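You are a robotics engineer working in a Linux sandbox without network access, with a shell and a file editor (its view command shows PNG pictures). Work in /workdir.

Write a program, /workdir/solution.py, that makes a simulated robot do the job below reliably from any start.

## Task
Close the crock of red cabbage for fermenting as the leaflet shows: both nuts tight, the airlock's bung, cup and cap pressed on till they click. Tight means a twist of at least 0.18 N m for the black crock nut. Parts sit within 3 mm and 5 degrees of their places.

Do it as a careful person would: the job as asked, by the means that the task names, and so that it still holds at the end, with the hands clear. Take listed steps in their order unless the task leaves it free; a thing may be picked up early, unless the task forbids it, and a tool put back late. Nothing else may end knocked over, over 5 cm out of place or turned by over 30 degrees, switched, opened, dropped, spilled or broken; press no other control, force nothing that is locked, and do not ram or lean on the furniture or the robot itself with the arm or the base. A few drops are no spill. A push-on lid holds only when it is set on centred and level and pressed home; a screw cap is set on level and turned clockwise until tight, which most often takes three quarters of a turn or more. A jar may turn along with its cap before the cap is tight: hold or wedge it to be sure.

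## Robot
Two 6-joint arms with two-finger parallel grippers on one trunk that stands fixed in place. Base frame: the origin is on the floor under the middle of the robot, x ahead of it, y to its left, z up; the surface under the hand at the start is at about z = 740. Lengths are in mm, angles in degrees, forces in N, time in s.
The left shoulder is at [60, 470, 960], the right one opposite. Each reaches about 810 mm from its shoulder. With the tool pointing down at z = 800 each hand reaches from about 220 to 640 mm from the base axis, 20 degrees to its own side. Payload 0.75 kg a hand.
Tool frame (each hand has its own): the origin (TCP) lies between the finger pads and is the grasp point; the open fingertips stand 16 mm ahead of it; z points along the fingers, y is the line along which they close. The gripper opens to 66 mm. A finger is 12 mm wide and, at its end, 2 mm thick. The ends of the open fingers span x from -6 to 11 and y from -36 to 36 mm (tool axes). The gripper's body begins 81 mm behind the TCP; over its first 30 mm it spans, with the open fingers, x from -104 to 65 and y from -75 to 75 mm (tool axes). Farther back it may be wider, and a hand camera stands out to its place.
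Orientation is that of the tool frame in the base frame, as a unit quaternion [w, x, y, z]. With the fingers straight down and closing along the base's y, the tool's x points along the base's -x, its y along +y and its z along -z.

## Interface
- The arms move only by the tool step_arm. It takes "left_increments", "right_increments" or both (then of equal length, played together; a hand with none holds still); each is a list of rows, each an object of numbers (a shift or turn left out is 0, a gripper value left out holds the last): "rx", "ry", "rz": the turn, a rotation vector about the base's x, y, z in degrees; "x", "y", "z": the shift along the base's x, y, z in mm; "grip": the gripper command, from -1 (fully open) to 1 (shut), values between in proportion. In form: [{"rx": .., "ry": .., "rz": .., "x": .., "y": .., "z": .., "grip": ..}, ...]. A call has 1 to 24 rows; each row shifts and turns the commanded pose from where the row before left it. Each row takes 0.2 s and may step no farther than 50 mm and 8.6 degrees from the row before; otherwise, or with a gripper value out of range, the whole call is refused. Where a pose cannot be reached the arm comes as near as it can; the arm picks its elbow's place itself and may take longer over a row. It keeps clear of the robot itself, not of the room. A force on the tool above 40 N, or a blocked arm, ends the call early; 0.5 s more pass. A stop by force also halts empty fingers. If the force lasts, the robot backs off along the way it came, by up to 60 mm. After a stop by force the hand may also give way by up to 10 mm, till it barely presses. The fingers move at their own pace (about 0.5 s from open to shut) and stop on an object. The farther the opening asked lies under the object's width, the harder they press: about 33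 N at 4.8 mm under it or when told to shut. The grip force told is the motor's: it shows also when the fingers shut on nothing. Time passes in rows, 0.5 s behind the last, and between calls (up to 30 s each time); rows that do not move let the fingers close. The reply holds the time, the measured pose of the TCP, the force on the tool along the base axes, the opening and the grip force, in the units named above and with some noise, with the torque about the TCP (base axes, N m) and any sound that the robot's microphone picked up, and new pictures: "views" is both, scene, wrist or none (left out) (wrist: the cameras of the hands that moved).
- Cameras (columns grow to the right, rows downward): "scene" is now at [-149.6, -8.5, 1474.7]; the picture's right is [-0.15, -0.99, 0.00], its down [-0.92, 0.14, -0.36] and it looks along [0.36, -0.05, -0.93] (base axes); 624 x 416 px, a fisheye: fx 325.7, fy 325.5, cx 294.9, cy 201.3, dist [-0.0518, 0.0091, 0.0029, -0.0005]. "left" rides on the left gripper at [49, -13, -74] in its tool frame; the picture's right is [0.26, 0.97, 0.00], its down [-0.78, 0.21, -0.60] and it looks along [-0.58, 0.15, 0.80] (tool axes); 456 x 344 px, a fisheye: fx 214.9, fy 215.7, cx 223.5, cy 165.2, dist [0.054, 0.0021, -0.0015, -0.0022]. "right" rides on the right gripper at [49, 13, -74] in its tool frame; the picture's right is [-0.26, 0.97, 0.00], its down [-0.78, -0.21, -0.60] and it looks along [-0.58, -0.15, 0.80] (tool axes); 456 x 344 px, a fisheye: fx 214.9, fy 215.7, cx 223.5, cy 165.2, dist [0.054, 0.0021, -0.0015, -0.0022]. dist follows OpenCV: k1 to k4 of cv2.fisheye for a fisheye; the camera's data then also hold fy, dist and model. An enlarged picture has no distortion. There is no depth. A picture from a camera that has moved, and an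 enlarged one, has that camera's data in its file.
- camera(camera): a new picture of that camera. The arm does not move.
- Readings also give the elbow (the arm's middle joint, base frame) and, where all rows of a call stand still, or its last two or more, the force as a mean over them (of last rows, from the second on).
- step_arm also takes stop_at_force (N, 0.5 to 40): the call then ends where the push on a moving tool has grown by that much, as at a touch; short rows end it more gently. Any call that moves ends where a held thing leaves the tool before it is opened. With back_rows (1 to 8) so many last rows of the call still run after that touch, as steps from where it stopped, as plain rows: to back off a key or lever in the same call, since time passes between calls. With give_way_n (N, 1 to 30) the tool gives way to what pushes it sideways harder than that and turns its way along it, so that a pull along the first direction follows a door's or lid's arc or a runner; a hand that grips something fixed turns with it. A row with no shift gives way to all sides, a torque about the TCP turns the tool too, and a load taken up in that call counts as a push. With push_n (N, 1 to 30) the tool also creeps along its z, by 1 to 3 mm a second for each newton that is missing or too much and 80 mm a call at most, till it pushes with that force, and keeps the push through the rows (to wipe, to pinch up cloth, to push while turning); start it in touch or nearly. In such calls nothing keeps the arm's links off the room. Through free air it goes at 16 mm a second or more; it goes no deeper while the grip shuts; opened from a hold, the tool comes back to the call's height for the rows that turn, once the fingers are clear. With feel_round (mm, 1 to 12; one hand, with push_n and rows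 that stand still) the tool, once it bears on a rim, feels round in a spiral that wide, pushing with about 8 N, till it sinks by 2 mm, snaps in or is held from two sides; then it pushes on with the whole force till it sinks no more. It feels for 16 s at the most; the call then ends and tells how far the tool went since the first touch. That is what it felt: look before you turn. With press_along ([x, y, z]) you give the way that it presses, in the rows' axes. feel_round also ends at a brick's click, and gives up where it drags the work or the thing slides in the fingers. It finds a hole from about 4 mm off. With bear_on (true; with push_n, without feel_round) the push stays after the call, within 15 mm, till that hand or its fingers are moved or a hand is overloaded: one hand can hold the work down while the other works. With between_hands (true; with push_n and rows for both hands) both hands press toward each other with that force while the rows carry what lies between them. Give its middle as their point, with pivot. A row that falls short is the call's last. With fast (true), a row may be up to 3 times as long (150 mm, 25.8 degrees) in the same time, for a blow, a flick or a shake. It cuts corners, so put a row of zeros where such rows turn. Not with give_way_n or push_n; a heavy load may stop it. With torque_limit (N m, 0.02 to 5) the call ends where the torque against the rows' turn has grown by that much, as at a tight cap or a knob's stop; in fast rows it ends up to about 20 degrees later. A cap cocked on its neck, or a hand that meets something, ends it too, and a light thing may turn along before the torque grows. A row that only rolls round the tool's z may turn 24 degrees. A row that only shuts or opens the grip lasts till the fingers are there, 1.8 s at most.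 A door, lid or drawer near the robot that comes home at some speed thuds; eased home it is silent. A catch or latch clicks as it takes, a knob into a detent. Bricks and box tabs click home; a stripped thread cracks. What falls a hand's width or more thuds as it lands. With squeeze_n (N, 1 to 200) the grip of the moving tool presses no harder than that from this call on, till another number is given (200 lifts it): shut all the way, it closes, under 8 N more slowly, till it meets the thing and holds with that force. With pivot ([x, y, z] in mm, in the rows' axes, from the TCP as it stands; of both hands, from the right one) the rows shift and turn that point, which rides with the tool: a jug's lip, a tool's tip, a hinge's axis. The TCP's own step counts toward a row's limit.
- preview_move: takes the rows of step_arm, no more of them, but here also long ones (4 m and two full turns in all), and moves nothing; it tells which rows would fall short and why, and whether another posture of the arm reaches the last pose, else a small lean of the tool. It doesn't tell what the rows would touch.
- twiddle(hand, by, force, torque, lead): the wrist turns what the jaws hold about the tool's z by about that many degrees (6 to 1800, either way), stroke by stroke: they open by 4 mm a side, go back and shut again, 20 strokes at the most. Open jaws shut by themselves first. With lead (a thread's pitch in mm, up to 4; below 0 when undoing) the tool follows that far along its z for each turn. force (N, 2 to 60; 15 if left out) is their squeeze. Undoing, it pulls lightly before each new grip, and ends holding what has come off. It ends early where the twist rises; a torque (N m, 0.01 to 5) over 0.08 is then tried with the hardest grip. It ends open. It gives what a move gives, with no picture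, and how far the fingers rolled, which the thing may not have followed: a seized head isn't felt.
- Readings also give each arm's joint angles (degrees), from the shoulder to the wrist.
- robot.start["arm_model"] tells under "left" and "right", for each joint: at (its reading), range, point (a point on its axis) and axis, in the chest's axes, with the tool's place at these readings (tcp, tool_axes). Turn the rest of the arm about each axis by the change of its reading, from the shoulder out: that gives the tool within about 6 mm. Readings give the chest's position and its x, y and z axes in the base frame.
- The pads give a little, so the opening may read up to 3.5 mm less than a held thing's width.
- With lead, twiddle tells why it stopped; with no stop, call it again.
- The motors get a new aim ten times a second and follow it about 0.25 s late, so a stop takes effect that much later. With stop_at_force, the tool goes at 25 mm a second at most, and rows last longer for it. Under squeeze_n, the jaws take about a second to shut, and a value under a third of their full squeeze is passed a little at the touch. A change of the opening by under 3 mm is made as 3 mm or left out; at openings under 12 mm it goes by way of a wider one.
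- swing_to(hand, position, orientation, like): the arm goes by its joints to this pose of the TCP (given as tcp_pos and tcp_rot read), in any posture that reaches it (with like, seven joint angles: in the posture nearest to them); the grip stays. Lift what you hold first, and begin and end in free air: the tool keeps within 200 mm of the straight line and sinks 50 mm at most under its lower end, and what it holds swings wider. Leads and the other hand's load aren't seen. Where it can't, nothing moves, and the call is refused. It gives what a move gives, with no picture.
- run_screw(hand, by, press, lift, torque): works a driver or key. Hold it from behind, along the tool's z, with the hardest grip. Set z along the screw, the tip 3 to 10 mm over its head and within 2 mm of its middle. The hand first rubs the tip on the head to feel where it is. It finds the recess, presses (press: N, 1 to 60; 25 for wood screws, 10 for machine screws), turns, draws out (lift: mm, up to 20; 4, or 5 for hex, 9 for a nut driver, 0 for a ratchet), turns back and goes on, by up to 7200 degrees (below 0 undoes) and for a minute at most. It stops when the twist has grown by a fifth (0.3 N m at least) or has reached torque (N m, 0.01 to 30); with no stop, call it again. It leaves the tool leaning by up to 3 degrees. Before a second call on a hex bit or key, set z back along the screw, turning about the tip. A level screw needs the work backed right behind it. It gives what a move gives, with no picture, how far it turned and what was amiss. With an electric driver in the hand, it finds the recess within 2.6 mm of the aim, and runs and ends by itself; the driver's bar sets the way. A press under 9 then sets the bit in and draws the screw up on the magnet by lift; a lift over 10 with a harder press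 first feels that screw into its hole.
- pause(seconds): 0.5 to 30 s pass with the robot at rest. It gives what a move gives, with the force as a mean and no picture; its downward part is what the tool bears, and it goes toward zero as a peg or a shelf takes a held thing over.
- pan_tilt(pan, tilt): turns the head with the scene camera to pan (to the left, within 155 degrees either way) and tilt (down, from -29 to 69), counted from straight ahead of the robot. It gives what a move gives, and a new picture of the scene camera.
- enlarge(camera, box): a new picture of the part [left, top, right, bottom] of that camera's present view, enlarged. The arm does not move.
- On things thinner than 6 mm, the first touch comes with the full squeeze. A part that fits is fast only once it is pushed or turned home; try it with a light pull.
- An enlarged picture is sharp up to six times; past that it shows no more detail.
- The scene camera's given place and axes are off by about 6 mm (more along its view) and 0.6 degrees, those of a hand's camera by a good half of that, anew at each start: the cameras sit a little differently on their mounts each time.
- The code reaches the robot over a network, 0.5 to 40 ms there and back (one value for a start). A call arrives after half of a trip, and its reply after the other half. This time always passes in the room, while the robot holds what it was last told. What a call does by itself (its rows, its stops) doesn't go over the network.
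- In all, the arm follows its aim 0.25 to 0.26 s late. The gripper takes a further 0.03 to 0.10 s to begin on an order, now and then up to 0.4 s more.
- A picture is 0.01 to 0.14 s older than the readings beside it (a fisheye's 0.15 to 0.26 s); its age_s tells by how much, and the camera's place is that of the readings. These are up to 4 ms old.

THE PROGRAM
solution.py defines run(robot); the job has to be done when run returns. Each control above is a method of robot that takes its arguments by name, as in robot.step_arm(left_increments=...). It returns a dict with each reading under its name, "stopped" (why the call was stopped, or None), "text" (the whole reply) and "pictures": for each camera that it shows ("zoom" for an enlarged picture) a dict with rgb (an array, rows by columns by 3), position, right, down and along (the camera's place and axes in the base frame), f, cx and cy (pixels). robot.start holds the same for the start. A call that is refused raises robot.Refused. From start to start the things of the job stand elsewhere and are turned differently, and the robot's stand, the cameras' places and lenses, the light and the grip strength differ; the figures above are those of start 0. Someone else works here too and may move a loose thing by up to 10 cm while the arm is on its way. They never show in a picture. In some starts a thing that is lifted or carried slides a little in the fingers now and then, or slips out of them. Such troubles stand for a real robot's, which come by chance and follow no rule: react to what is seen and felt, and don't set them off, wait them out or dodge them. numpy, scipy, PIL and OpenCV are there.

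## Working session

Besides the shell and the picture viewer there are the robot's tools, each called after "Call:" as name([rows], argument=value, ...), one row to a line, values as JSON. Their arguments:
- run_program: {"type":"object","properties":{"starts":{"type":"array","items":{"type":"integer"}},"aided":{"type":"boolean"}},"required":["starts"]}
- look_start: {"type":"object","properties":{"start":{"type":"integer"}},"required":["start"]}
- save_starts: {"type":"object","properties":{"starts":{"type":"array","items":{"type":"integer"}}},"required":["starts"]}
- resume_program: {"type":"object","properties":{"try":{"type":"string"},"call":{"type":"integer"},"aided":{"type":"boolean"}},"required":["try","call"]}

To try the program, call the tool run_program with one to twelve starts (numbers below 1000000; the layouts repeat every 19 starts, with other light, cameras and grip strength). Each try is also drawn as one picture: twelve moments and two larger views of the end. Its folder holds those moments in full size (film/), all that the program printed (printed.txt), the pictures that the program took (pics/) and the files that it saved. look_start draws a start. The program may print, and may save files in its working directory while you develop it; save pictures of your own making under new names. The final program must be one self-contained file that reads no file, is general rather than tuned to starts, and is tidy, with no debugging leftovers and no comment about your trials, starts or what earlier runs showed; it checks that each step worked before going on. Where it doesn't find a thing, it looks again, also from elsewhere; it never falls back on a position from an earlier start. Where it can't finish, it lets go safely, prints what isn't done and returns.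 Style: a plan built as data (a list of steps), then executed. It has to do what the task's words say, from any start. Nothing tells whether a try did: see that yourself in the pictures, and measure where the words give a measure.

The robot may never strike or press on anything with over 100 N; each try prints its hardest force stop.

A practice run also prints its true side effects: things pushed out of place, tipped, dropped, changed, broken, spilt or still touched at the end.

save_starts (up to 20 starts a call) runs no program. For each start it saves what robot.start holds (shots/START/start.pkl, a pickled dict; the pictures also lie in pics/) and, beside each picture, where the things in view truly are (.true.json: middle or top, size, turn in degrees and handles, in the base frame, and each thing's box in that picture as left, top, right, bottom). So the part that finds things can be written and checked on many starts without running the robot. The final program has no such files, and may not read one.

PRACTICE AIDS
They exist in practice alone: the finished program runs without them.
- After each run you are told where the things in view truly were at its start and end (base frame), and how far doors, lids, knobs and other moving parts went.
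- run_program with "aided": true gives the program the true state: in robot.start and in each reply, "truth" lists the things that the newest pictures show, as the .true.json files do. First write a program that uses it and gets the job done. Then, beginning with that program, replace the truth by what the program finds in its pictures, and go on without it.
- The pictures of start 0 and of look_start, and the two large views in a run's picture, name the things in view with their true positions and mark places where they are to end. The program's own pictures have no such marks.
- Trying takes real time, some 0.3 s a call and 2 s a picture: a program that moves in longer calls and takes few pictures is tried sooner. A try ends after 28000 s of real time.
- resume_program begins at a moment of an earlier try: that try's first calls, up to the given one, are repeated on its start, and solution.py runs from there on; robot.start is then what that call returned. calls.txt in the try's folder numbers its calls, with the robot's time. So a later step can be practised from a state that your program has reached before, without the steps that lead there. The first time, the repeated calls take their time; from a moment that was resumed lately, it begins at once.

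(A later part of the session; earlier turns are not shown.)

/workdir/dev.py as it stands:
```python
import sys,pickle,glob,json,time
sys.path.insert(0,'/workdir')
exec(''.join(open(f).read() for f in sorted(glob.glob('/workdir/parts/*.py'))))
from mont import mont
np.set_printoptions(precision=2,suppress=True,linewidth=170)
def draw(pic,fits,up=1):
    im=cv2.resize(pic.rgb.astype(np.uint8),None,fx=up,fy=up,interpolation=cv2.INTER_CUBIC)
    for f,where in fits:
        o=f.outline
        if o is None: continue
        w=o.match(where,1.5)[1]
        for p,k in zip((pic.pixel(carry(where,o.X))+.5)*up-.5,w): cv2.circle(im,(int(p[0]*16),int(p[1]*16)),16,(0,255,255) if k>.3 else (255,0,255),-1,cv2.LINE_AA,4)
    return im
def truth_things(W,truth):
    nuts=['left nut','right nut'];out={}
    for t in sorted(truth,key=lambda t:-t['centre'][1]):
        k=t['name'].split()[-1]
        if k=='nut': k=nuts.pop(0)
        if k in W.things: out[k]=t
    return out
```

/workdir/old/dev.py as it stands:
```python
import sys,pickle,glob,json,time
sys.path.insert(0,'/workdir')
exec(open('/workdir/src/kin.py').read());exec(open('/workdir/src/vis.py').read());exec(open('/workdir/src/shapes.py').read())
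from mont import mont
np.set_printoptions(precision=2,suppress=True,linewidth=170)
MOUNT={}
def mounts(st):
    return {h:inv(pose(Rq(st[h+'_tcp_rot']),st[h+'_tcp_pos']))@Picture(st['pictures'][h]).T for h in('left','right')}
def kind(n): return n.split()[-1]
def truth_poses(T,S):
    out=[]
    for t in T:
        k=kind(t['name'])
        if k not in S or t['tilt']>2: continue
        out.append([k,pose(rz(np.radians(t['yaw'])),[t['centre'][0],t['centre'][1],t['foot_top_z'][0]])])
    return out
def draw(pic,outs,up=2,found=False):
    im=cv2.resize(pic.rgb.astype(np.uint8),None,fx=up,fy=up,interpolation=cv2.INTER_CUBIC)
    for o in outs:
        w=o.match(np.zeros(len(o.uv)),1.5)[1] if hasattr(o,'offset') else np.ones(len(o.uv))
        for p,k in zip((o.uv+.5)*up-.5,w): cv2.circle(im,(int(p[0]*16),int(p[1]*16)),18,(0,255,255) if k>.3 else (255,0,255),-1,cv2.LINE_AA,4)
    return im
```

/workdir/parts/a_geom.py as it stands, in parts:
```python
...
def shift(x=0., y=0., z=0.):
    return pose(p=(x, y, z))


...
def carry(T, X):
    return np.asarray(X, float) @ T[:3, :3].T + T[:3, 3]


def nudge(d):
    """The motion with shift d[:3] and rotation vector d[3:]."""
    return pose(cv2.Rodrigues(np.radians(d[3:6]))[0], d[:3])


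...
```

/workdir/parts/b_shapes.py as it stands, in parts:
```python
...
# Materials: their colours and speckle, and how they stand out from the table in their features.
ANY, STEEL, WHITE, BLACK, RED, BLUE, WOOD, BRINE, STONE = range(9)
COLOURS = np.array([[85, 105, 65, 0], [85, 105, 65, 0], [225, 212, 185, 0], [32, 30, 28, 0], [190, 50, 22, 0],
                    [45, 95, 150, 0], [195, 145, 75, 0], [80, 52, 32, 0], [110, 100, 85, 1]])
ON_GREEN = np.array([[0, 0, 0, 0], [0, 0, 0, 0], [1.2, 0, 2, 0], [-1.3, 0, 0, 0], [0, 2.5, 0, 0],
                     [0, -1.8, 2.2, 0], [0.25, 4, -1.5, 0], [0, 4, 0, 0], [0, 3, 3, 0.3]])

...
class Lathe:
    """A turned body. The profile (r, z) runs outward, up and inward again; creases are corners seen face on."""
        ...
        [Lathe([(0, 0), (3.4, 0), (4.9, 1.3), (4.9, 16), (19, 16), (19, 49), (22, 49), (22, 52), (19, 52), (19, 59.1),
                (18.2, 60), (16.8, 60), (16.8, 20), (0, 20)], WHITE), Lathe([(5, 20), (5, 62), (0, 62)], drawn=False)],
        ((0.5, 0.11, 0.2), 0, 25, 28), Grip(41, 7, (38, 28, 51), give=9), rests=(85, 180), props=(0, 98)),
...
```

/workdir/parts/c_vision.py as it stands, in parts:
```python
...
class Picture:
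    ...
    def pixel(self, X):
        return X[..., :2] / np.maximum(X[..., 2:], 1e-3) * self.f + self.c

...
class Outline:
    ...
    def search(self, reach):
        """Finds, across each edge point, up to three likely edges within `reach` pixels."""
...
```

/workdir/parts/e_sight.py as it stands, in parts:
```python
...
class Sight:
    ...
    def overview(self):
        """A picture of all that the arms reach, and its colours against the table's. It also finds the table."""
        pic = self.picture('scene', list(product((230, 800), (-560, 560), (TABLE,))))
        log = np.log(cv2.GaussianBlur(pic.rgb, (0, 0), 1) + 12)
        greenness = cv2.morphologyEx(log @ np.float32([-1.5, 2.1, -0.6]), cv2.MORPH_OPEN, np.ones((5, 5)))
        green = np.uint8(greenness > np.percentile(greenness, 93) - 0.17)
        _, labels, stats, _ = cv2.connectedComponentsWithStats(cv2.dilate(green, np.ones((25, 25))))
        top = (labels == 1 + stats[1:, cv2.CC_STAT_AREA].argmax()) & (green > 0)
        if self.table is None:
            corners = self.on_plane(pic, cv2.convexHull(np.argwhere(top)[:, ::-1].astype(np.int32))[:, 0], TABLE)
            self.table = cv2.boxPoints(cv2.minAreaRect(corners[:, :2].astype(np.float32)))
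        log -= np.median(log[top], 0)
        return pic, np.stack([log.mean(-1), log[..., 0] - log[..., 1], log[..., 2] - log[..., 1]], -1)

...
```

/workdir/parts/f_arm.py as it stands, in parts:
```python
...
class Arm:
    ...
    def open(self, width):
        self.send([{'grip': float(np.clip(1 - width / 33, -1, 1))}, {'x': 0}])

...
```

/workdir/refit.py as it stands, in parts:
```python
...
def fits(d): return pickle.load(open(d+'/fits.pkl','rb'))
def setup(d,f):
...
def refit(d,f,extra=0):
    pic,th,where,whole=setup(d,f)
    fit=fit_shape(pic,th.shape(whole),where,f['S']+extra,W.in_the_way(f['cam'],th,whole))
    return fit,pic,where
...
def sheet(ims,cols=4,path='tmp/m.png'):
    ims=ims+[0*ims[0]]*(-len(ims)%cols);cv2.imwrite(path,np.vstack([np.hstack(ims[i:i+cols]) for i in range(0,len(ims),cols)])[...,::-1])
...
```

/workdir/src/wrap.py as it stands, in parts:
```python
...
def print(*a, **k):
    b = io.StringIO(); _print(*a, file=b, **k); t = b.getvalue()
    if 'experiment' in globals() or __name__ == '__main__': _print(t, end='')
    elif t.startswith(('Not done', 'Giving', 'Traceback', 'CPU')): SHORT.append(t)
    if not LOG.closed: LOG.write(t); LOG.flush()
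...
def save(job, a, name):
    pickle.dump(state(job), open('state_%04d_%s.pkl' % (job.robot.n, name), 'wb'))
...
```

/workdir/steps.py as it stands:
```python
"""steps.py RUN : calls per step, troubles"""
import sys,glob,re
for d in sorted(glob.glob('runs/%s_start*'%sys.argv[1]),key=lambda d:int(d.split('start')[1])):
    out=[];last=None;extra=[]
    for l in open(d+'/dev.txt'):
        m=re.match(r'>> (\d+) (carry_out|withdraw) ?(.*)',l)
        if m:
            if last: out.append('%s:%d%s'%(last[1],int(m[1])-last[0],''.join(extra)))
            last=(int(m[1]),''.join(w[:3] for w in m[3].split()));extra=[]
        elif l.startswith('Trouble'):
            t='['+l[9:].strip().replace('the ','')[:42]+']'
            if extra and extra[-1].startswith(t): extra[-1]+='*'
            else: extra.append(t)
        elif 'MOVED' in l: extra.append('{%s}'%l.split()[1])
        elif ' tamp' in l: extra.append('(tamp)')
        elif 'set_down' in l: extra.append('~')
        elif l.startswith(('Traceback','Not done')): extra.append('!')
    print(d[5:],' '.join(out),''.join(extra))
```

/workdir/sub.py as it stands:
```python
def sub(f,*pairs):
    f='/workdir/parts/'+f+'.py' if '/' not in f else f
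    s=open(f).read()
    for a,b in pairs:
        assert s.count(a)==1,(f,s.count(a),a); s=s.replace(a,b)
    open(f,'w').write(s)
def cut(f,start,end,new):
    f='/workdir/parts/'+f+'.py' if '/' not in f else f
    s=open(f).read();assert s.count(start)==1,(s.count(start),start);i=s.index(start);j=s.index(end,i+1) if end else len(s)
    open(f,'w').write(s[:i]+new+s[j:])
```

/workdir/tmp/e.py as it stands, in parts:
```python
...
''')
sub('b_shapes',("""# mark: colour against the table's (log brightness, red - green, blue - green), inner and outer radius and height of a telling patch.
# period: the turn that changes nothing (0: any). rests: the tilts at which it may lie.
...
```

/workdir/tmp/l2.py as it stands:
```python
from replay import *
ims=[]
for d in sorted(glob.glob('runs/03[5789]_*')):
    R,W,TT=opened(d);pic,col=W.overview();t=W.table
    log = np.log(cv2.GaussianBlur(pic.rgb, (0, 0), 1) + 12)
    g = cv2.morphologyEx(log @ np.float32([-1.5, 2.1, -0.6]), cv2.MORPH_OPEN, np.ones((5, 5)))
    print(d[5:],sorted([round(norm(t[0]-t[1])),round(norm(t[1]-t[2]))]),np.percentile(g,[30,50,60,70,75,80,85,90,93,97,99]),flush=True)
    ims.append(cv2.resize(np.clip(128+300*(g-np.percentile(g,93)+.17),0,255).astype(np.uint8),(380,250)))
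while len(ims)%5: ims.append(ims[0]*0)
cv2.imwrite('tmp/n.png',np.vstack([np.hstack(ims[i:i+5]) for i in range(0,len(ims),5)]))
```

View /workdir/tmp/n.png

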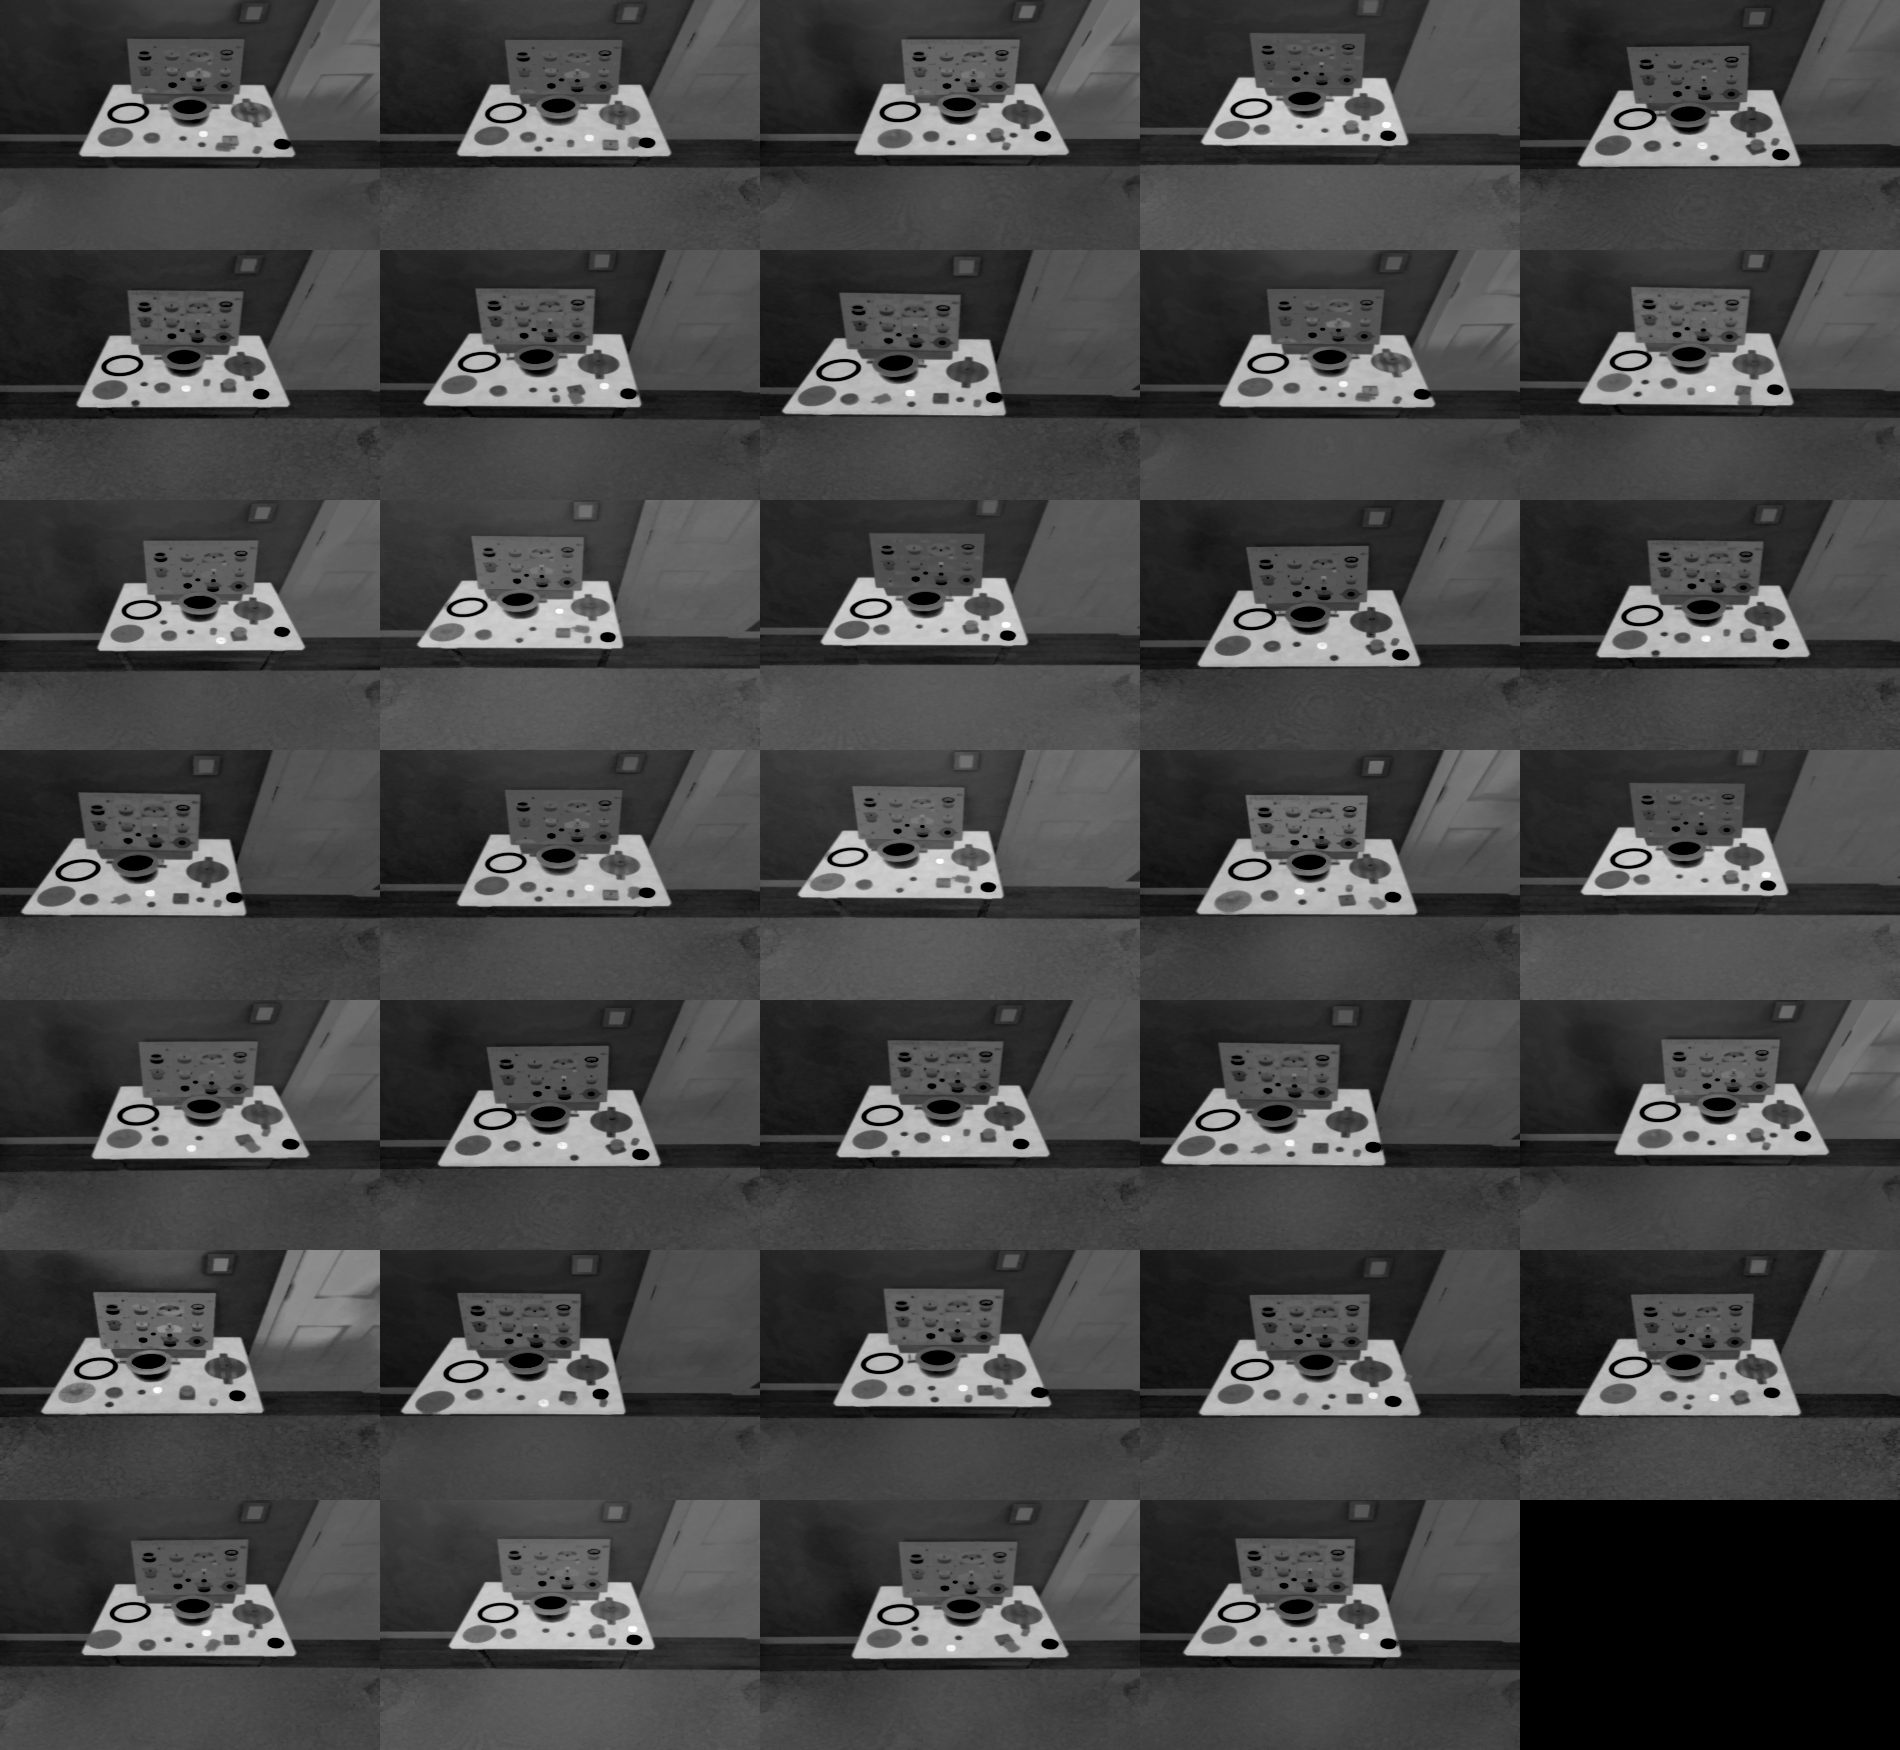

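```bash
cd /workdir && cat > tmp/e1.py <<'EOF'
from sub import *
sub('e_sight',("np.percentile(greenness, 93) - 0.17","np.percentile(greenness, 97) - 0.09"))
EOF
./py tmp/e1.py; sed -i 's/,np.percentile(g,\[30.*\]),flush/,end="; ",flush/' tmp/l2.py; ./py tmp/l2.py; echo; for s in 5 8 11 14 15 16 17 18 23; do grep -h -E "laid (float|weight|gasket|press|lid|left nut|right nut|bung|cup|cap)" runs/039_start$s/dev.txt | grep float; done; cat refit.py
```

```text
035_start0 [542, 695]; 035_start1 [541, 692]; 035_start11 [545, 696]; 035_start4 [560, 704]; 035_start6 [533, 688]; 035_start7 [535, 685]; 035_start8 [552, 704]; 035_start9 [542, 697]; 037_start0 [542, 694]; 037_start10 [557, 702]; 037_start12 [527, 686]; 037_start2 [538, 688]; 037_start4 [560, 704]; 037_start6 [534, 689]; 037_start7 [536, 686]; 037_start9 [542, 697]; 038_start1 [537, 691]; 038_start2 [539, 689]; 038_start3 [536, 687]; 038_start4 [559, 704]; 038_start5 [536, 693]; 038_start6 [533, 689]; 038_start7 [535, 685]; 038_start9 [542, 697]; 039_start11 [544, 696]; 039_start13 [547, 695]; 039_start14 [544, 699]; 039_start15 [554, 704]; 039_start16 [533, 687]; 039_start17 [541, 696]; 039_start18 [540, 692]; 039_start23 [534, 685]; 039_start5 [536, 693]; 039_start8 [553, 704]; 
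laid press [  -2.09   -0.54   55.98   -0.05   -0.29 -175.09] [np.float64(0.9186012822092247), np.float64(0.8887007314983868)]
laid weight [ 0.77 -1.46  6.84 -0.8   0.42 54.62] [np.float64(0.47473438650522043), np.float64(0.479322055231711)]
laid gasket [ -0.05  -0.13 100.76  -0.12   0.39 -64.74] [np.float64(0.7812043826672355), np.float64(0.8324756705505822)]
laid lid [  0.33  -1.09 109.33   0.04  -0.05  -0.11] [np.float64(0.7059015959432307), np.float64(0.6570013053469503)]
laid left nut [ 94.95   0.08 125.33  -0.39  -0.36 -35.09] [np.float64(0.5764294105466461), np.float64(0.5985903162943176)]
laid right nut [-95.72  -0.07 125.88   0.22  -0.3  -95.33] [np.float64(0.5602258152670326), np.float64(0.4904618445088938)]
laid bung [  -0.66    0.55   16.66    0.44   -0.9  -154.84] [np.float64(0.9121883231913285), np.float64(0.9303864578897695)]
laid cup [  -1.25   -0.4     8.85    0.46    1.07 -114.78] [np.float64(0.6178871684758119), np.float64(0.6965901603150692)]
laid float [  -1.11   -0.6    41.81   -0.38    0.23 -145.06] [np.float64(0.11586594690819041), np.float64(0.2441380779380728)]
laid cap [ -0.82   0.39  53.76  -0.9    0.72 129.88] [np.float64(0.9614773072528471), np.float64(0.9559654260709614)]
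laid press [   1.68   -0.03   56.04   -0.03   -0.05 -165.07] [np.float64(0.8599588669461525), np.float64(0.9223439025387684)]
laid weight [-0.42  0.32  5.67 -0.25  0.57 35.12] [np.float64(0.4539636027398849), np.float64(0.5280230622835947)]
laid gasket [  0.41   0.88 101.79   0.12  -0.65 -64.84] [np.float64(0.6939935217279305), np.float64(0.6511292548109869)]
laid lid [479.25 -63.37 739.85   0.1   -0.08   0.19] [np.float64(0.9044935123145244), np.float64(0.915192577085799)]
laid lid [  -0.19    0.69  109.23    0.11    0.07 -179.86] [np.float64(0.1957078977916761), np.float64(0.7802654417763634)]
laid left nut [ 94.52  -1.2  125.61  -1.23  -0.85 -45.04] [np.float64(0.5495767973475666), np.float64(0.4275650879406366)]
laid right nut [ -94.22   -0.61  125.86   -0.1     0.37 -125.31] [np.float64(0.6301568223901762), np.float64(0.5513087504900038)]
laid bung [ -0.49  -1.05  16.64  -0.27  -1.95 119.97] [np.float64(0.9218879391061338), np.float64(0.932320159981261)]
laid cup [ -0.29   0.29   9.28  -0.16   0.51 124.85] [np.float64(0.6685093155701343), np.float64(0.7624752530778356)]
laid float [  0.45  -0.06  39.53   0.06   0.55 115.  ] [np.float64(0.28978364964600734), np.float64(0.276647046789236)]
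laid cap [320.56 -86.52 740.66   0.24  -0.19  15.23] [np.float64(0.8110168963018604), np.float64(0.8886923619211134)]
laid cap [  0.13   0.05  53.08   0.17   2.51 154.78] [np.float64(0.7752691975866233), np.float64(0.7987338660380612)]
laid press [  -1.56   -0.85   55.67   -0.24    0.05 -164.98] [np.float64(0.929612206817441), np.float64(0.8802529113491224)]
laid weight [ 0.39 -1.    6.08  0.09 -0.77 59.79] [np.float64(0.48658639253511243), np.float64(0.5076104132210459)]
laid gasket [  1.43   0.41 101.05  -0.34   0.06 -64.81] [np.float64(0.8272228478986449), np.float64(0.7888136642775149)]
laid lid [  0.06   0.08 109.33   0.01   0.15  -0.76] [np.float64(0.7712101599728058), np.float64(0.7786811275039217)]
laid left nut [ 94.12   1.09 125.66  -0.39   0.32 -30.42] [np.float64(0.6366990180905338), np.float64(0.7021735092364241)]
laid right nut [ -94.86   -0.78  125.59    0.56   -0.86 -144.94] [np.float64(0.5586129044157541), np.float64(0.4123951527906634)]
laid bung [  0.64  -0.05  16.8   -0.55  -1.55 -24.94] [np.float64(0.91394072247995), np.float64(0.93254472504306)]
laid cup [  -0.69    0.04    9.56   -0.01   -0.23 -144.84] [np.float64(0.6419488780430455), np.float64(0.6418460230863191)]
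laid float [-0.3   0.17 31.18 -0.11 -0.49 89.91] [np.float64(0.4046420209946373), np.float64(0.43372752049273355)]
laid cap [-0.11  0.95 53.8  -0.48 -0.29 90.15] [np.float64(0.9609880316293277), np.float64(0.9624501485135029)]
laid press [ -0.71  -0.34  56.43   0.21   0.   145.44] [np.float64(0.9444730275620569), np.float64(0.9519382348041422)]
laid weight [  0.35  -0.2    6.32  -1.28   0.22 129.91] [np.float64(0.5895049901309563), np.float64(0.5859339709194138)]
laid gasket [  -0.11   -0.93  100.94   -0.06   -0.28 -104.62] [np.float64(0.6583562621230941), np.float64(0.6586599965736688)]
laid lid [   0.11    0.44  109.42    0.33   -0.57 -179.75] [np.float64(0.8253883939812402), np.float64(0.8157796690256286)]
laid left nut [ 94.99  -0.36 125.38   0.36   0.04 169.8 ] [np.float64(0.6630818563859129), np.float64(0.5131346256136077)]
laid right nut [ -96.16   -0.98  126.7    -0.45   -0.59 -165.16] [np.float64(0.5741257622731962), np.float64(0.5521438026942059)]
laid bung [-0.34 -0.69 16.4  -0.2   0.67 89.98] [np.float64(0.9424083474749497), np.float64(0.9046768701915828)]
laid cup [-0.23 -0.17  9.39 -0.5   0.66 79.79] [np.float64(0.7588478183161544), np.float64(0.7288452336096173)]
laid float [ -1.28  -0.09  39.61   0.21  -0.24 129.81] [np.float64(0.3204857225929075), np.float64(0.22597271081064305)]
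laid cap [ -0.43  -1.27  53.8    0.24   0.73 115.33] [np.float64(0.7319158331105092), np.float64(0.7484963922718929)]
laid press [ -1.7    0.42  56.38  -0.06   0.15 179.57] [np.float64(0.8901175544415334), np.float64(0.9404266058438014)]
laid weight [  0.24  -0.3    5.95   0.16  -1.83 129.87] [np.float64(0.5275917060980951), np.float64(0.5280613781289093)]
laid gasket [ -0.4    0.72 101.65   0.02  -0.51 -44.87] [np.float64(0.7157539391337178), np.float64(0.6313461029971529)]
laid lid [  0.41  -0.89 109.42   0.24  -0.03   0.  ] [np.float64(0.5363909868852942), np.float64(0.7968040026160911)]
laid left nut [  95.06   -0.32  126.01   -0.09    0.04 -135.02] [np.float64(0.6919635592432424), np.float64(0.5552669599504716)]
laid right nut [ -95.37    0.16  125.86   -0.35   -1.36 -174.81] [np.float64(0.6568723953686131), np.float64(0.6445200764271672)]
laid bung [   0.44    0.73   17.48   -3.53    0.79 -120.23] [np.float64(0.9241248058265581), np.float64(0.9098830525050052)]
laid cup [ 511.52 -224.27  758.37   65.68   64.7   -71.8 ] [np.float64(0.8278824791735441), np.float64(0.8090169751923842)]
laid cup [  0.41   0.17   9.21  -0.07  -0.2  -59.94] [np.float64(0.6201750248905592), np.float64(0.5819791991187393)]
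laid float [  1.03   0.19  41.21   0.35   0.11 -49.95] [np.float64(0.3037213748663286), np.float64(0.24580373997809057)]
laid cap [   0.51    0.81   52.73   -0.93    1.72 -175.31] [np.float64(0.8002412832855051), np.float64(0.8245911947973393)]
laid press [  -1.43   -0.31   56.03   -0.18   -0.25 -175.24] [np.float64(0.8574780772521111), np.float64(0.9336934983395069)]
laid weight [-0.83 -0.94  5.59 -0.79  0.22 40.12] [np.float64(0.4899814714749378), np.float64(0.5347575903945044)]
laid gasket [  1.27  -0.   101.24   0.24  -0.91 -50.05] [np.float64(0.7279261277396902), np.float64(0.6524406337661973)]
laid lid [ -0.17  -1.61 109.43  -0.06   0.27 179.51] [np.float64(0.8504034555483269), np.float64(0.8509502339850504)]
laid left nut [  94.22    0.37  125.49    0.77    0.62 -150.19] [np.float64(0.5386621391334924), np.float64(0.45410763963038664)]
laid right nut [-95.34   0.43 125.71  -0.36   0.72 175.14] [np.float64(0.583929688495714), np.float64(0.5091720668516627)]
laid bung [ -0.1   -0.64  16.64  -0.34  -3.36 155.14] [np.float64(0.9047873848892326), np.float64(0.9308911264467045)]
laid cup [ 0.28 -0.14  9.12  0.15 -0.14 -9.42] [np.float64(0.8188671602473272), np.float64(0.8300234089004095)]
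laid float [ 0.53 -2.36 36.67 -0.77 -0.38 30.19] [np.float64(0.13000655005529538), np.float64(0.21371607356320274)]
laid cap [ 0.83 -0.34 53.02 -0.8  -0.45 -0.33] [np.float64(0.7212766294963219), np.float64(0.8084077635506397)]
laid press [  -0.72   -1.22   55.85    0.02    0.35 -144.99] [np.float64(0.93034890147562), np.float64(0.9402060554118024)]
laid weight [-0.38  0.22  6.   -0.12  2.35 60.2 ] [np.float64(0.524904672949572), np.float64(0.5290501754860397)]
laid gasket [  1.06  -0.05 101.78   0.2   -0.74 -64.98] [np.float64(0.7468235900796684), np.float64(0.6587986502488061)]
laid lid [ -0.67  -0.07 110.25  -0.23  -0.54  -0.07] [np.float64(0.5285646596130511), np.float64(0.7836739906597335)]
laid left nut [  95.34    0.82  124.91    1.     -0.39 -145.2 ] [np.float64(0.5865838981066499), np.float64(0.5455030025986746)]
laid right nut [ -95.2    -0.36  125.52    0.04   -0.89 -115.5 ] [np.float64(0.6361161680088288), np.float64(0.6694821131000082)]
laid bung [  1.02  -0.97  17.18  -0.69   0.12 -85.2 ] [np.float64(0.9292035350490283), np.float64(0.9139939412563666)]
laid cup [ -0.24  -0.02   9.1    0.15  -0.23 -79.73] [np.float64(0.6762644018490649), np.float64(0.7561631583495512)]
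laid float [  -1.54    0.25   28.9    -0.21    0.42 -140.15] [np.float64(0.594582893429225), np.float64(0.37888324760428105)]
laid cap [  -0.45    0.95   53.57    0.03    0.4  -170.17] [np.float64(0.7689919197085122), np.float64(0.8364070357499278)]
laid press [ -2.16  -0.87  56.23   0.14   0.21 179.81] [np.float64(0.911031339612681), np.float64(0.9287097187725144)]
laid weight [-0.58 -0.17  5.77  0.17 -0.91 25.09] [np.float64(0.5315593289506754), np.float64(0.4616719690737403)]
laid gasket [   0.04    0.38  100.46   -0.19   -0.42 -155.32] [np.float64(0.5680392399875336), np.float64(0.5834435371398169)]
laid lid [ -0.64   0.48 109.12   0.14  -0.1    0.06] [np.float64(0.560897520251803), np.float64(0.8564442081814427)]
laid left nut [ 95.48  -0.72 126.14   0.22  -0.17 -85.18] [np.float64(0.6138608851871243), np.float64(0.5937407089283672)]
laid right nut [-95.75  -0.42 125.07   0.21  -0.17 -79.93] [np.float64(0.5827965766475145), np.float64(0.47511950816157605)]
laid bung [ -0.08   0.14  17.01  -0.22  -1.88 -29.48] [np.float64(0.8851105958553258), np.float64(0.9306646421780529)]
laid cup [ -0.56  -0.75   9.25  -0.41   0.5  -14.54] [np.float64(0.7088299202513761), np.float64(0.645797774376735)]
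laid float [  -0.36    0.98   39.84    0.69   -0.41 -150.05] [np.float64(0.09614570327131491), np.float64(0.25380137021493016)]
laid press [  -0.13   -0.43   55.48   -0.33    0.14 -160.04] [np.float64(0.9233541220734602), np.float64(0.9189850616180231)]
laid weight [ -0.48  -0.61   6.24  -1.45  -0.08 125.21] [np.float64(0.5874434811697293), np.float64(0.466455058493496)]
laid gasket [ -0.27  -0.37 100.97   0.19   0.05 -64.89] [np.float64(0.6385165365693473), np.float64(0.6402572802368353)]
laid lid [  0.4   -1.4  108.71  -0.01  -0.23   0.32] [np.float64(0.4669468316985962), np.float64(0.6217472904531731)]
laid left nut [  94.88    0.22  125.23   -0.87    0.   -115.26] [np.float64(0.6290940754123062), np.float64(0.4811043146141629)]
laid right nut [-95.42   0.74 125.54  -0.06  -0.57 -44.49] [np.float64(0.666646109737164), np.float64(0.663901263241903)]
laid bung [381.97  10.66 740.44   0.33  -0.32 -14.75] [np.float64(0.8652855957403621), np.float64(0.9193703102598305)]
laid bung [  -0.17    0.15   16.73   -0.34   -0.43 -114.9 ] [np.float64(0.9170832172490364), np.float64(0.9278018646615247)]
laid cup [ -0.14   1.87   9.07  -0.05   0.15 -50.06] [np.float64(0.6335535430772564), np.float64(0.6313733905632685)]
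laid float [  0.73  -0.59  40.56  -0.28   0.06 -59.9 ] [np.float64(0.2299336546415521), np.float64(0.26673433126688356)]
laid cap [355.9    9.15 741.02  -0.87   1.59  24.97] [np.float64(0.8178674153614154), np.float64(0.8366518443469064)]
laid cap [   0.2     0.33   53.45    1.78    0.71 -109.8 ] [np.float64(0.7331036239045979), np.float64(0.7669989782906536)]
from dev import *
class _R: pass
_r=_R();_r.start=pickle.load(open('/workdir/shots/0/start.pkl','rb'));W=Sight(_r)
def fits(d): return pickle.load(open(d+'/fits.pkl','rb'))
def setup(d,f):
    s=f['snap'];W.widths=s['widths']
    for k,(read,err,load) in s['hands'].items(): h=W.hands[k];h.read,h.errors,h.load=read,err,load;h.absorb(0)
    c=W.cameras[f['cam']];c.local=s['cam'] if c.parent is None else inv(c.parent.T)@s['cam']
    for t in W.things.values(): t.known=t.name in s['things'];t.parent=None
    for k,(T,p) in s['things'].items(): W.things[k].local=T
    for k,(T,p) in s['things'].items():
        if p: W.things[k].parent=W.things[p];W.things[k].local=inv(s['things'][p][0])@T
    pic=Picture(dict(rgb=cv2.imread(d+'/p%04d.jpg'%f['n'])[...,::-1],right=[1,0,0],down=[0,1,0],along=[0,0,1],position=[0,0,0],f=f['f'],cx=f['c'][0]+.5,cy=f['c'][1]+.5))
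    th=W.things[f['name']];whole=len(f['a'])>1 and f['a'][1];whole=th.stack if whole is True else [W.things[k] for k in whole or ()]
    return pic,th,inv(s['cam'])@th.T,whole
def refit(d,f,extra=0):
    pic,th,where,whole=setup(d,f)
    fit=fit_shape(pic,th.shape(whole),where,f['S']+extra,W.in_the_way(f['cam'],th,whole))
    return fit,pic,where
def show(d,f,size=400):
    fit,pic,where=refit(d,f);im=draw(pic,[(fit,where@nudge(fit.nudge))]);k=size/max(im.shape[:2]);im=cv2.resize(im,None,fx=k,fy=k,interpolation=cv2.INTER_AREA)
    out=np.zeros((size,size,3),np.uint8);out[:im.shape[0],:im.shape[1]]=im[:size,:size]
    cv2.putText(out,'%s %d %s %.2f>%.2f'%(d.split('start')[1],f['n'],f['name'],f['q'],fit.quality),(3,14),0,.5,(255,0,255),1);return out
def sheet(ims,cols=4,path='tmp/m.png'):
    ims=ims+[0*ims[0]]*(-len(ims)%cols);cv2.imwrite(path,np.vstack([np.hstack(ims[i:i+cols]) for i in range(0,len(ims),cols)])[...,::-1])
def pick(run,start,n,name):
    d='runs/%s_start%d'%(run,start);return d,[f for f in fits(d) if f['n']==n and f['name']==name][0]
```

```bash
cd /workdir && cat sec.sh; W=220 ./sec.sh 039 14 'carry_out float' 'carry_out cap' | tail -40
```

```text
#!/bin/bash
# sec.sh RUN START from to
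awk "/carry_out $4/&&f{exit} /carry_out $3/{f=1} f" runs/$1_start$2/dev.txt | sed 's/np.float64//g; s/\([0-9]\.[0-9][0-9]\)[0-9]*/\1/g' | cut -c1-${W:-200}
```

```bash
cd /workdir && cat > tmp/f1.py <<'EOF'
from refit import *
import re
ims=[]
for s in (5,8,14,16,18,23):
    d='runs/039_start%d'%s;txt=open(d+'/dev.txt').read()
    n=int(re.search(r'>> (\d+) leave \w+ float',txt)[1])
    F=[f for f in fits(d) if f['n']>n and f['name']=='float'][:3]
    for f in F:
        pic,th,where,whole=setup(d,f)
        uv=pic.pixel(carry(where,[th.middle]))[0];h=int(pic.f*45/norm(where[:3,3]))
        im=cv2.getRectSubPix(pic.rgb,(2*h,2*h),tuple(map(float,uv))).astype(np.uint8)
        im=cv2.resize(im,(300,300),interpolation=cv2.INTER_CUBIC);cv2.putText(im,'%d %d %s %.2f'%(s,f['n'],f['cam'],f['q']),(3,14),0,.5,(255,0,255),1);ims.append(im)
sheet(ims,6)
EOF
./py tmp/f1.py
```

```text
(no output)
```

View /workdir/tmp/m.png

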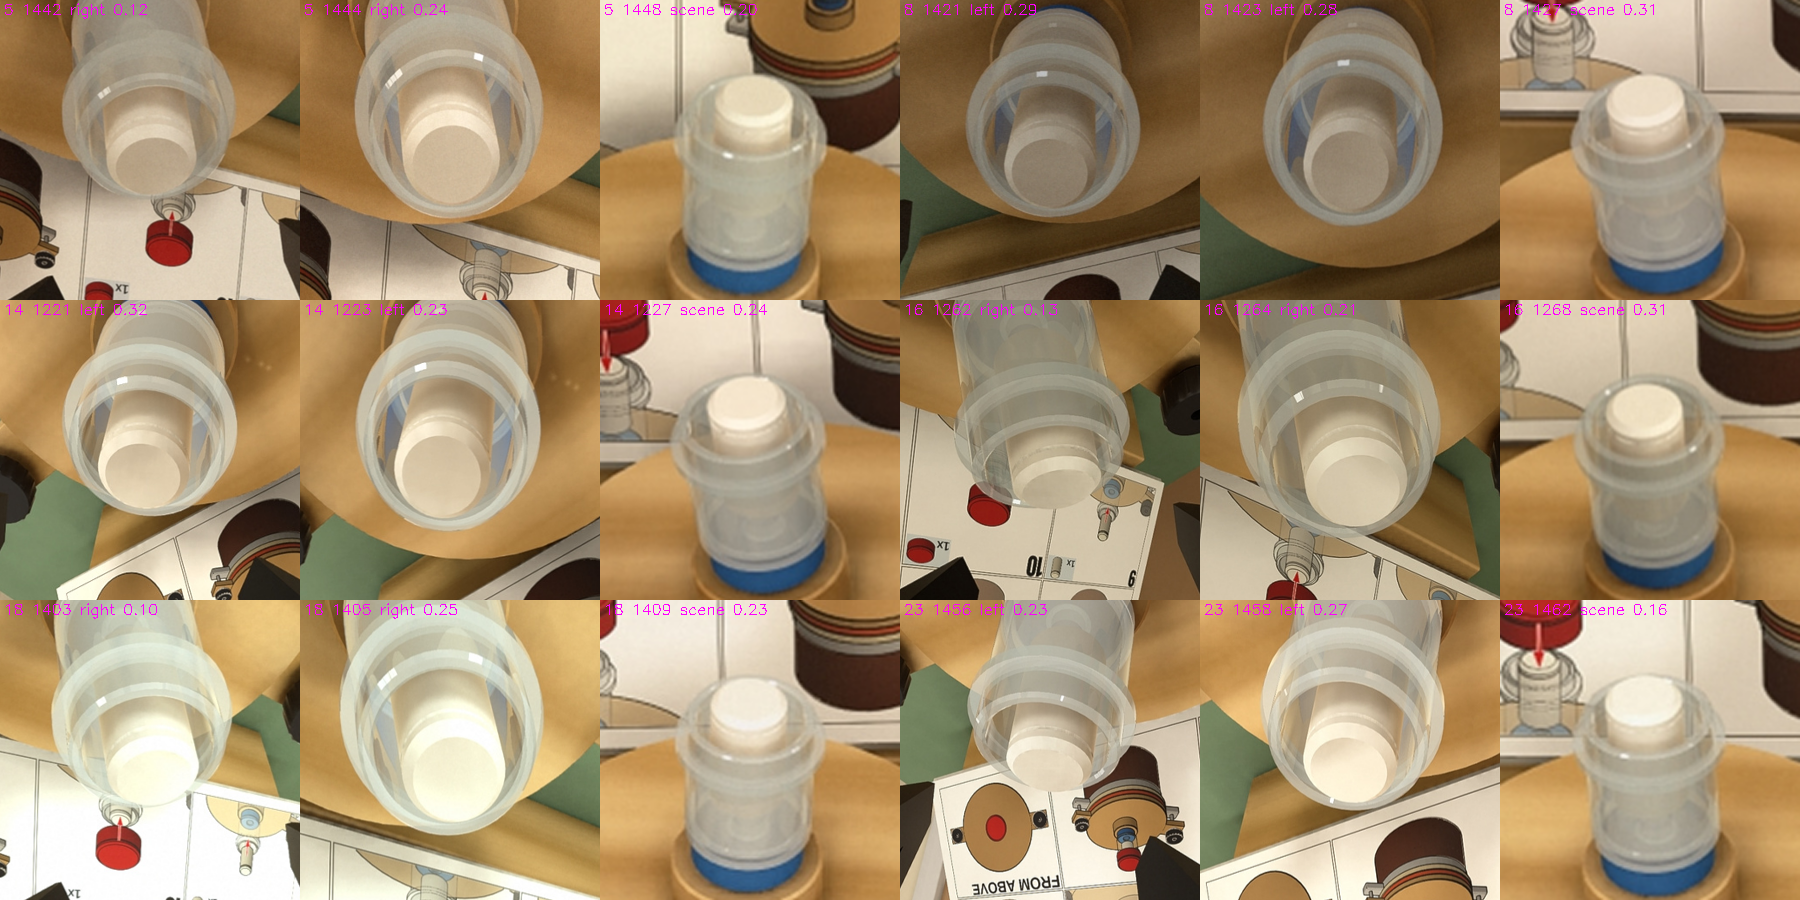

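```bash
cd /workdir && cp -r parts old/parts_ctx10a && cat > tmp/e1.py <<'EOF'
from sub import *
sub('b_shapes',("ANY, STEEL, WHITE, BLACK, RED, BLUE, WOOD, BRINE, STONE = range(9)","ANY, STEEL, WHITE, BLACK, RED, BLUE, WOOD, BRINE, STONE, CLEAR = range(10)"),
("[110, 100, 85, 1]])","[110, 100, 85, 1], [170, 164, 146, 0]])"),
("[0, 3, 3, 0.3]])","[0, 3, 3, 0.3], [1.2, 0, 2, 0]])"),
("(16.8, 20), (0, 20)], WHITE), Lathe([(5, 20), (5, 62), (0, 62)], drawn=False)]","(16.8, 20), (0, 20)], CLEAR), Lathe([(5, 20), (5, 62), (0, 62)], CLEAR, drawn=False)]"))
EOF
./py tmp/e1.py; cat > tmp/f2.py <<'EOF'
from refit import *
import re
np.set_printoptions(precision=2,suppress=True,linewidth=200)
rows=[]
for d in sorted(glob.glob('runs/03[89]_*')):
    txt=open(d+'/dev.txt').read()
    m=re.search(r'>> (\d+) leave \w+ float',txt)
    if not m: continue
    n=int(m[1]);FF=fits(d);out=[]
    for f in [f for f in FF if f['n']>n and f['name']=='float' and f['snap']['things']['float'][1]=='cup'][:3]:
        s=f['snap']['things'];s['float']=(s['cup'][0]@shift(z=28),'cup')
        fit,pic,where=refit(d,f,np.eye(6))
        T=shift(z=28)@nudge(fit.nudge)
        out.append('%s %.2f>%.2f %s'%(f['cam'][0],f['q'],fit.quality,T[:3,3].round(1)))
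    C=[f for f in FF if f['name']=='cup'];a=[]
    for f in C:
        fit,pic,where=refit(d,f);a.append((f['cam']=='scene',f['snap']['things']['cup'][1]=='bung',f['snap']['things']['cup'][1] is None,f['q'],fit.quality,norm(fit.nudge[:3]),norm(fit.nudge[3:])))
    rows+=a;print(d[5:],*out,sep=' | ',flush=True)
rows=np.array(rows,float);np.save('tmp/rows.npy',rows)
for sc in (0,1):
  for b in (0,1):
    r=rows[(rows[:,0]==sc)&(rows[:,1]==b)];print(sc,b,len(r),np.percentile(r[:,3],[5,25,50]),np.percentile(r[:,4],[5,25,50]),np.percentile(r[:,5],[50,90,99]),np.percentile(r[:,6],[50,90,99]))
EOF
./py tmp/f2.py
```

```text
038_start1 | l 0.15>0.55 [-2.1 -0.6 30.4] | l 0.24>0.74 [-1.6 -0.3 30.1] | s 0.23>0.57 [-1.2 -0.8 29. ]
038_start2 | l 0.12>0.73 [ 0.  -0.  29.6] | l 0.22>0.73 [ 0.2  0.4 31.4] | s 0.35>0.61 [ 0.7 -0.5 28.1]
038_start3 | l 0.29>0.67 [-0.2 -1.6 30. ] | l 0.25>0.77 [-0.3 -1.3 30.4] | s 0.26>0.19 [-9.6 -2.4 40.5]
038_start4 | l 0.08>0.51 [-0.5 -1.  29.6] | l 0.23>0.75 [-0.1 -1.1 29.7] | s 0.16>0.46 [-0.3 -0.8 29. ]
038_start6 | r 0.15>0.57 [ 1.7 -0.2 29.3] | r 0.17>0.80 [ 1.7 -0.6 29.2] | s 0.20>0.57 [ 1.7  1.8 27.3]
038_start7 | l 0.06>0.49 [ 0.1 -0.3 29.6] | l 0.22>0.74 [ 0.1 -0.  30.1] | s 0.21>0.57 [ 0.  -0.8 28.9]
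038_start9 | l 0.25>0.73 [-0.1 -2.2 29.7] | l 0.24>0.73 [-0.2 -1.7 30.8] | s 0.44>0.65 [-0.8 -1.1 29.8]
039_start11 | r 0.40>0.87 [-0.5 -0.4 30.3] | r 0.43>0.88 [-0.2 -0.4 30.4] | s 0.24>0.50 [-0.1 -1.2 29.5]
039_start14 | l 0.32>0.80 [ 1.5  1.1 29.9] | l 0.23>0.78 [ 1.4  0.8 30.7] | s 0.24>0.70 [ 1.4  0.8 28.9]
039_start15 | l 0.30>0.75 [-0.1 -0.8 29. ] | l 0.25>0.80 [-0.1 -0.5 29.3] | s 0.24>0.53 [ 0.2 -1.5 27.9]
039_start16 | r 0.13>0.51 [-0.6 -1.6 29.4] | r 0.21>0.79 [ 0.3 -2.  29.4] | s 0.31>0.64 [-0.5 -0.8 28. ]
039_start17 | r 0.59>0.66 [-2.8  0.9 29. ] | r 0.38>0.74 [-1.5  0.2 29.1] | s 0.22>0.61 [-1.9 -0.3 28.6]
039_start18 | r 0.10>0.61 [ 0.5 -0.4 29.3] | r 0.25>0.78 [ 0.5 -0.4 29.8] | s 0.23>0.64 [ 0.8 -0.7 28.7]
039_start23 | l 0.23>0.48 [ 0.7 -1.  28.8] | l 0.27>0.69 [ 0.4 -1.5 28.9] | s 0.16>0.47 [ 0.4 -0.7 28.7]
039_start5 | r 0.12>0.70 [-0.5 -1.4 29.4] | r 0.24>0.75 [-0.6 -1.4 29.7] | s 0.20>0.44 [-0.6 -1.8 30. ]
039_start8 | l 0.29>0.73 [ 0.7  1.8 30.9] | l 0.28>0.76 [ 0.7  1.7 30.5] | s 0.31>0.55 [ 0.5  1.2 29.2]
0 0 268 [0.   0.56 0.68] [0.   0.57 0.71] [0.66 2.1  5.16] [0.13 0.53 2.08]
0 1 160 [0.   0.65 0.71] [0.   0.66 0.72] [0.55 1.07 2.89] [0.11 0.41 1.08]
1 0 289 [0.   0.61 0.74] [0.   0.62 0.76] [0.97 2.83 3.78] [0.05 0.11 0.29]
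1 1 199 [0.46 0.55 0.63] [0.47 0.55 0.64] [1.08 2.22 2.92] [0.06 0.18 0.86]
```

```bash
cd /workdir && W=200 ./sec.sh 039 18 'carry_out float' 'carry_out cap' | sed -n '/leave/,$p' | head -24; python3 steps.py 039
```

```text
039_start5 pre:201 wei:72 gas:55 lid:75 lefnut:183 rignut:251 lefnut:205 rignut:73 lefnut:26 bun:80 cup:83 flo:81 cap:73 
039_start8 pre:74 wei:69 gas:57 lid:110~ lefnut:204 rignut:329 lefnut:128 rignut:131 lefnut:24 bun:80 cup:79 flo:75 cap:107~ 
039_start11 pre:86 wei:82 gas:57 lid:74 lefnut:251 rignut:226 lefnut:213 rignut:77 lefnut:27 bun:85 cup:82 flo:82 cap:117 
039_start13 pre:52[press is not found]****** !!!!!!!!!!!!!
039_start14 pre:78 wei:69 gas:56 lid:82 lefnut:158 rignut:264 lefnut:115 rignut:56 lefnut:26 bun:86 cup:94 flo:75 cap:77 
039_start15 pre:70 wei:94[weight is not where it was] gas:60 lid:72 lefnut:171 rignut:322 lefnut:113 rignut:108 lefnut:30 bun:108(tamp) cup:127~ flo:80 cap:81 
039_start16 pre:85 wei:81 gas:52 lid:81 lefnut:161 rignut:295 lefnut:121 rignut:73 lefnut:23 bun:77 cup:81 flo:75 cap:70 
039_start17 pre:83 wei:70 gas:55 lid:111 lefnut:155 rignut:417 lefnut:130 rignut:150 lefnut:25 bun:82 cup:80 flo:71 cap:90 
039_start18 pre:80 wei:70 gas:55 lid:72 lefnut:212 rignut:264 lefnut:188 rignut:105 lefnut:27 bun:99[bung is not where it was] cup:83 flo:177[float does not sit in its place][float is not where it was]***** !!
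039_start23 pre:84 wei:65 gas:61 lid:79 lefnut:182 rignut:319 lefnut:186 rignut:126 lefnut:25 bun:115~ cup:81 flo:72 cap:108~ 
```

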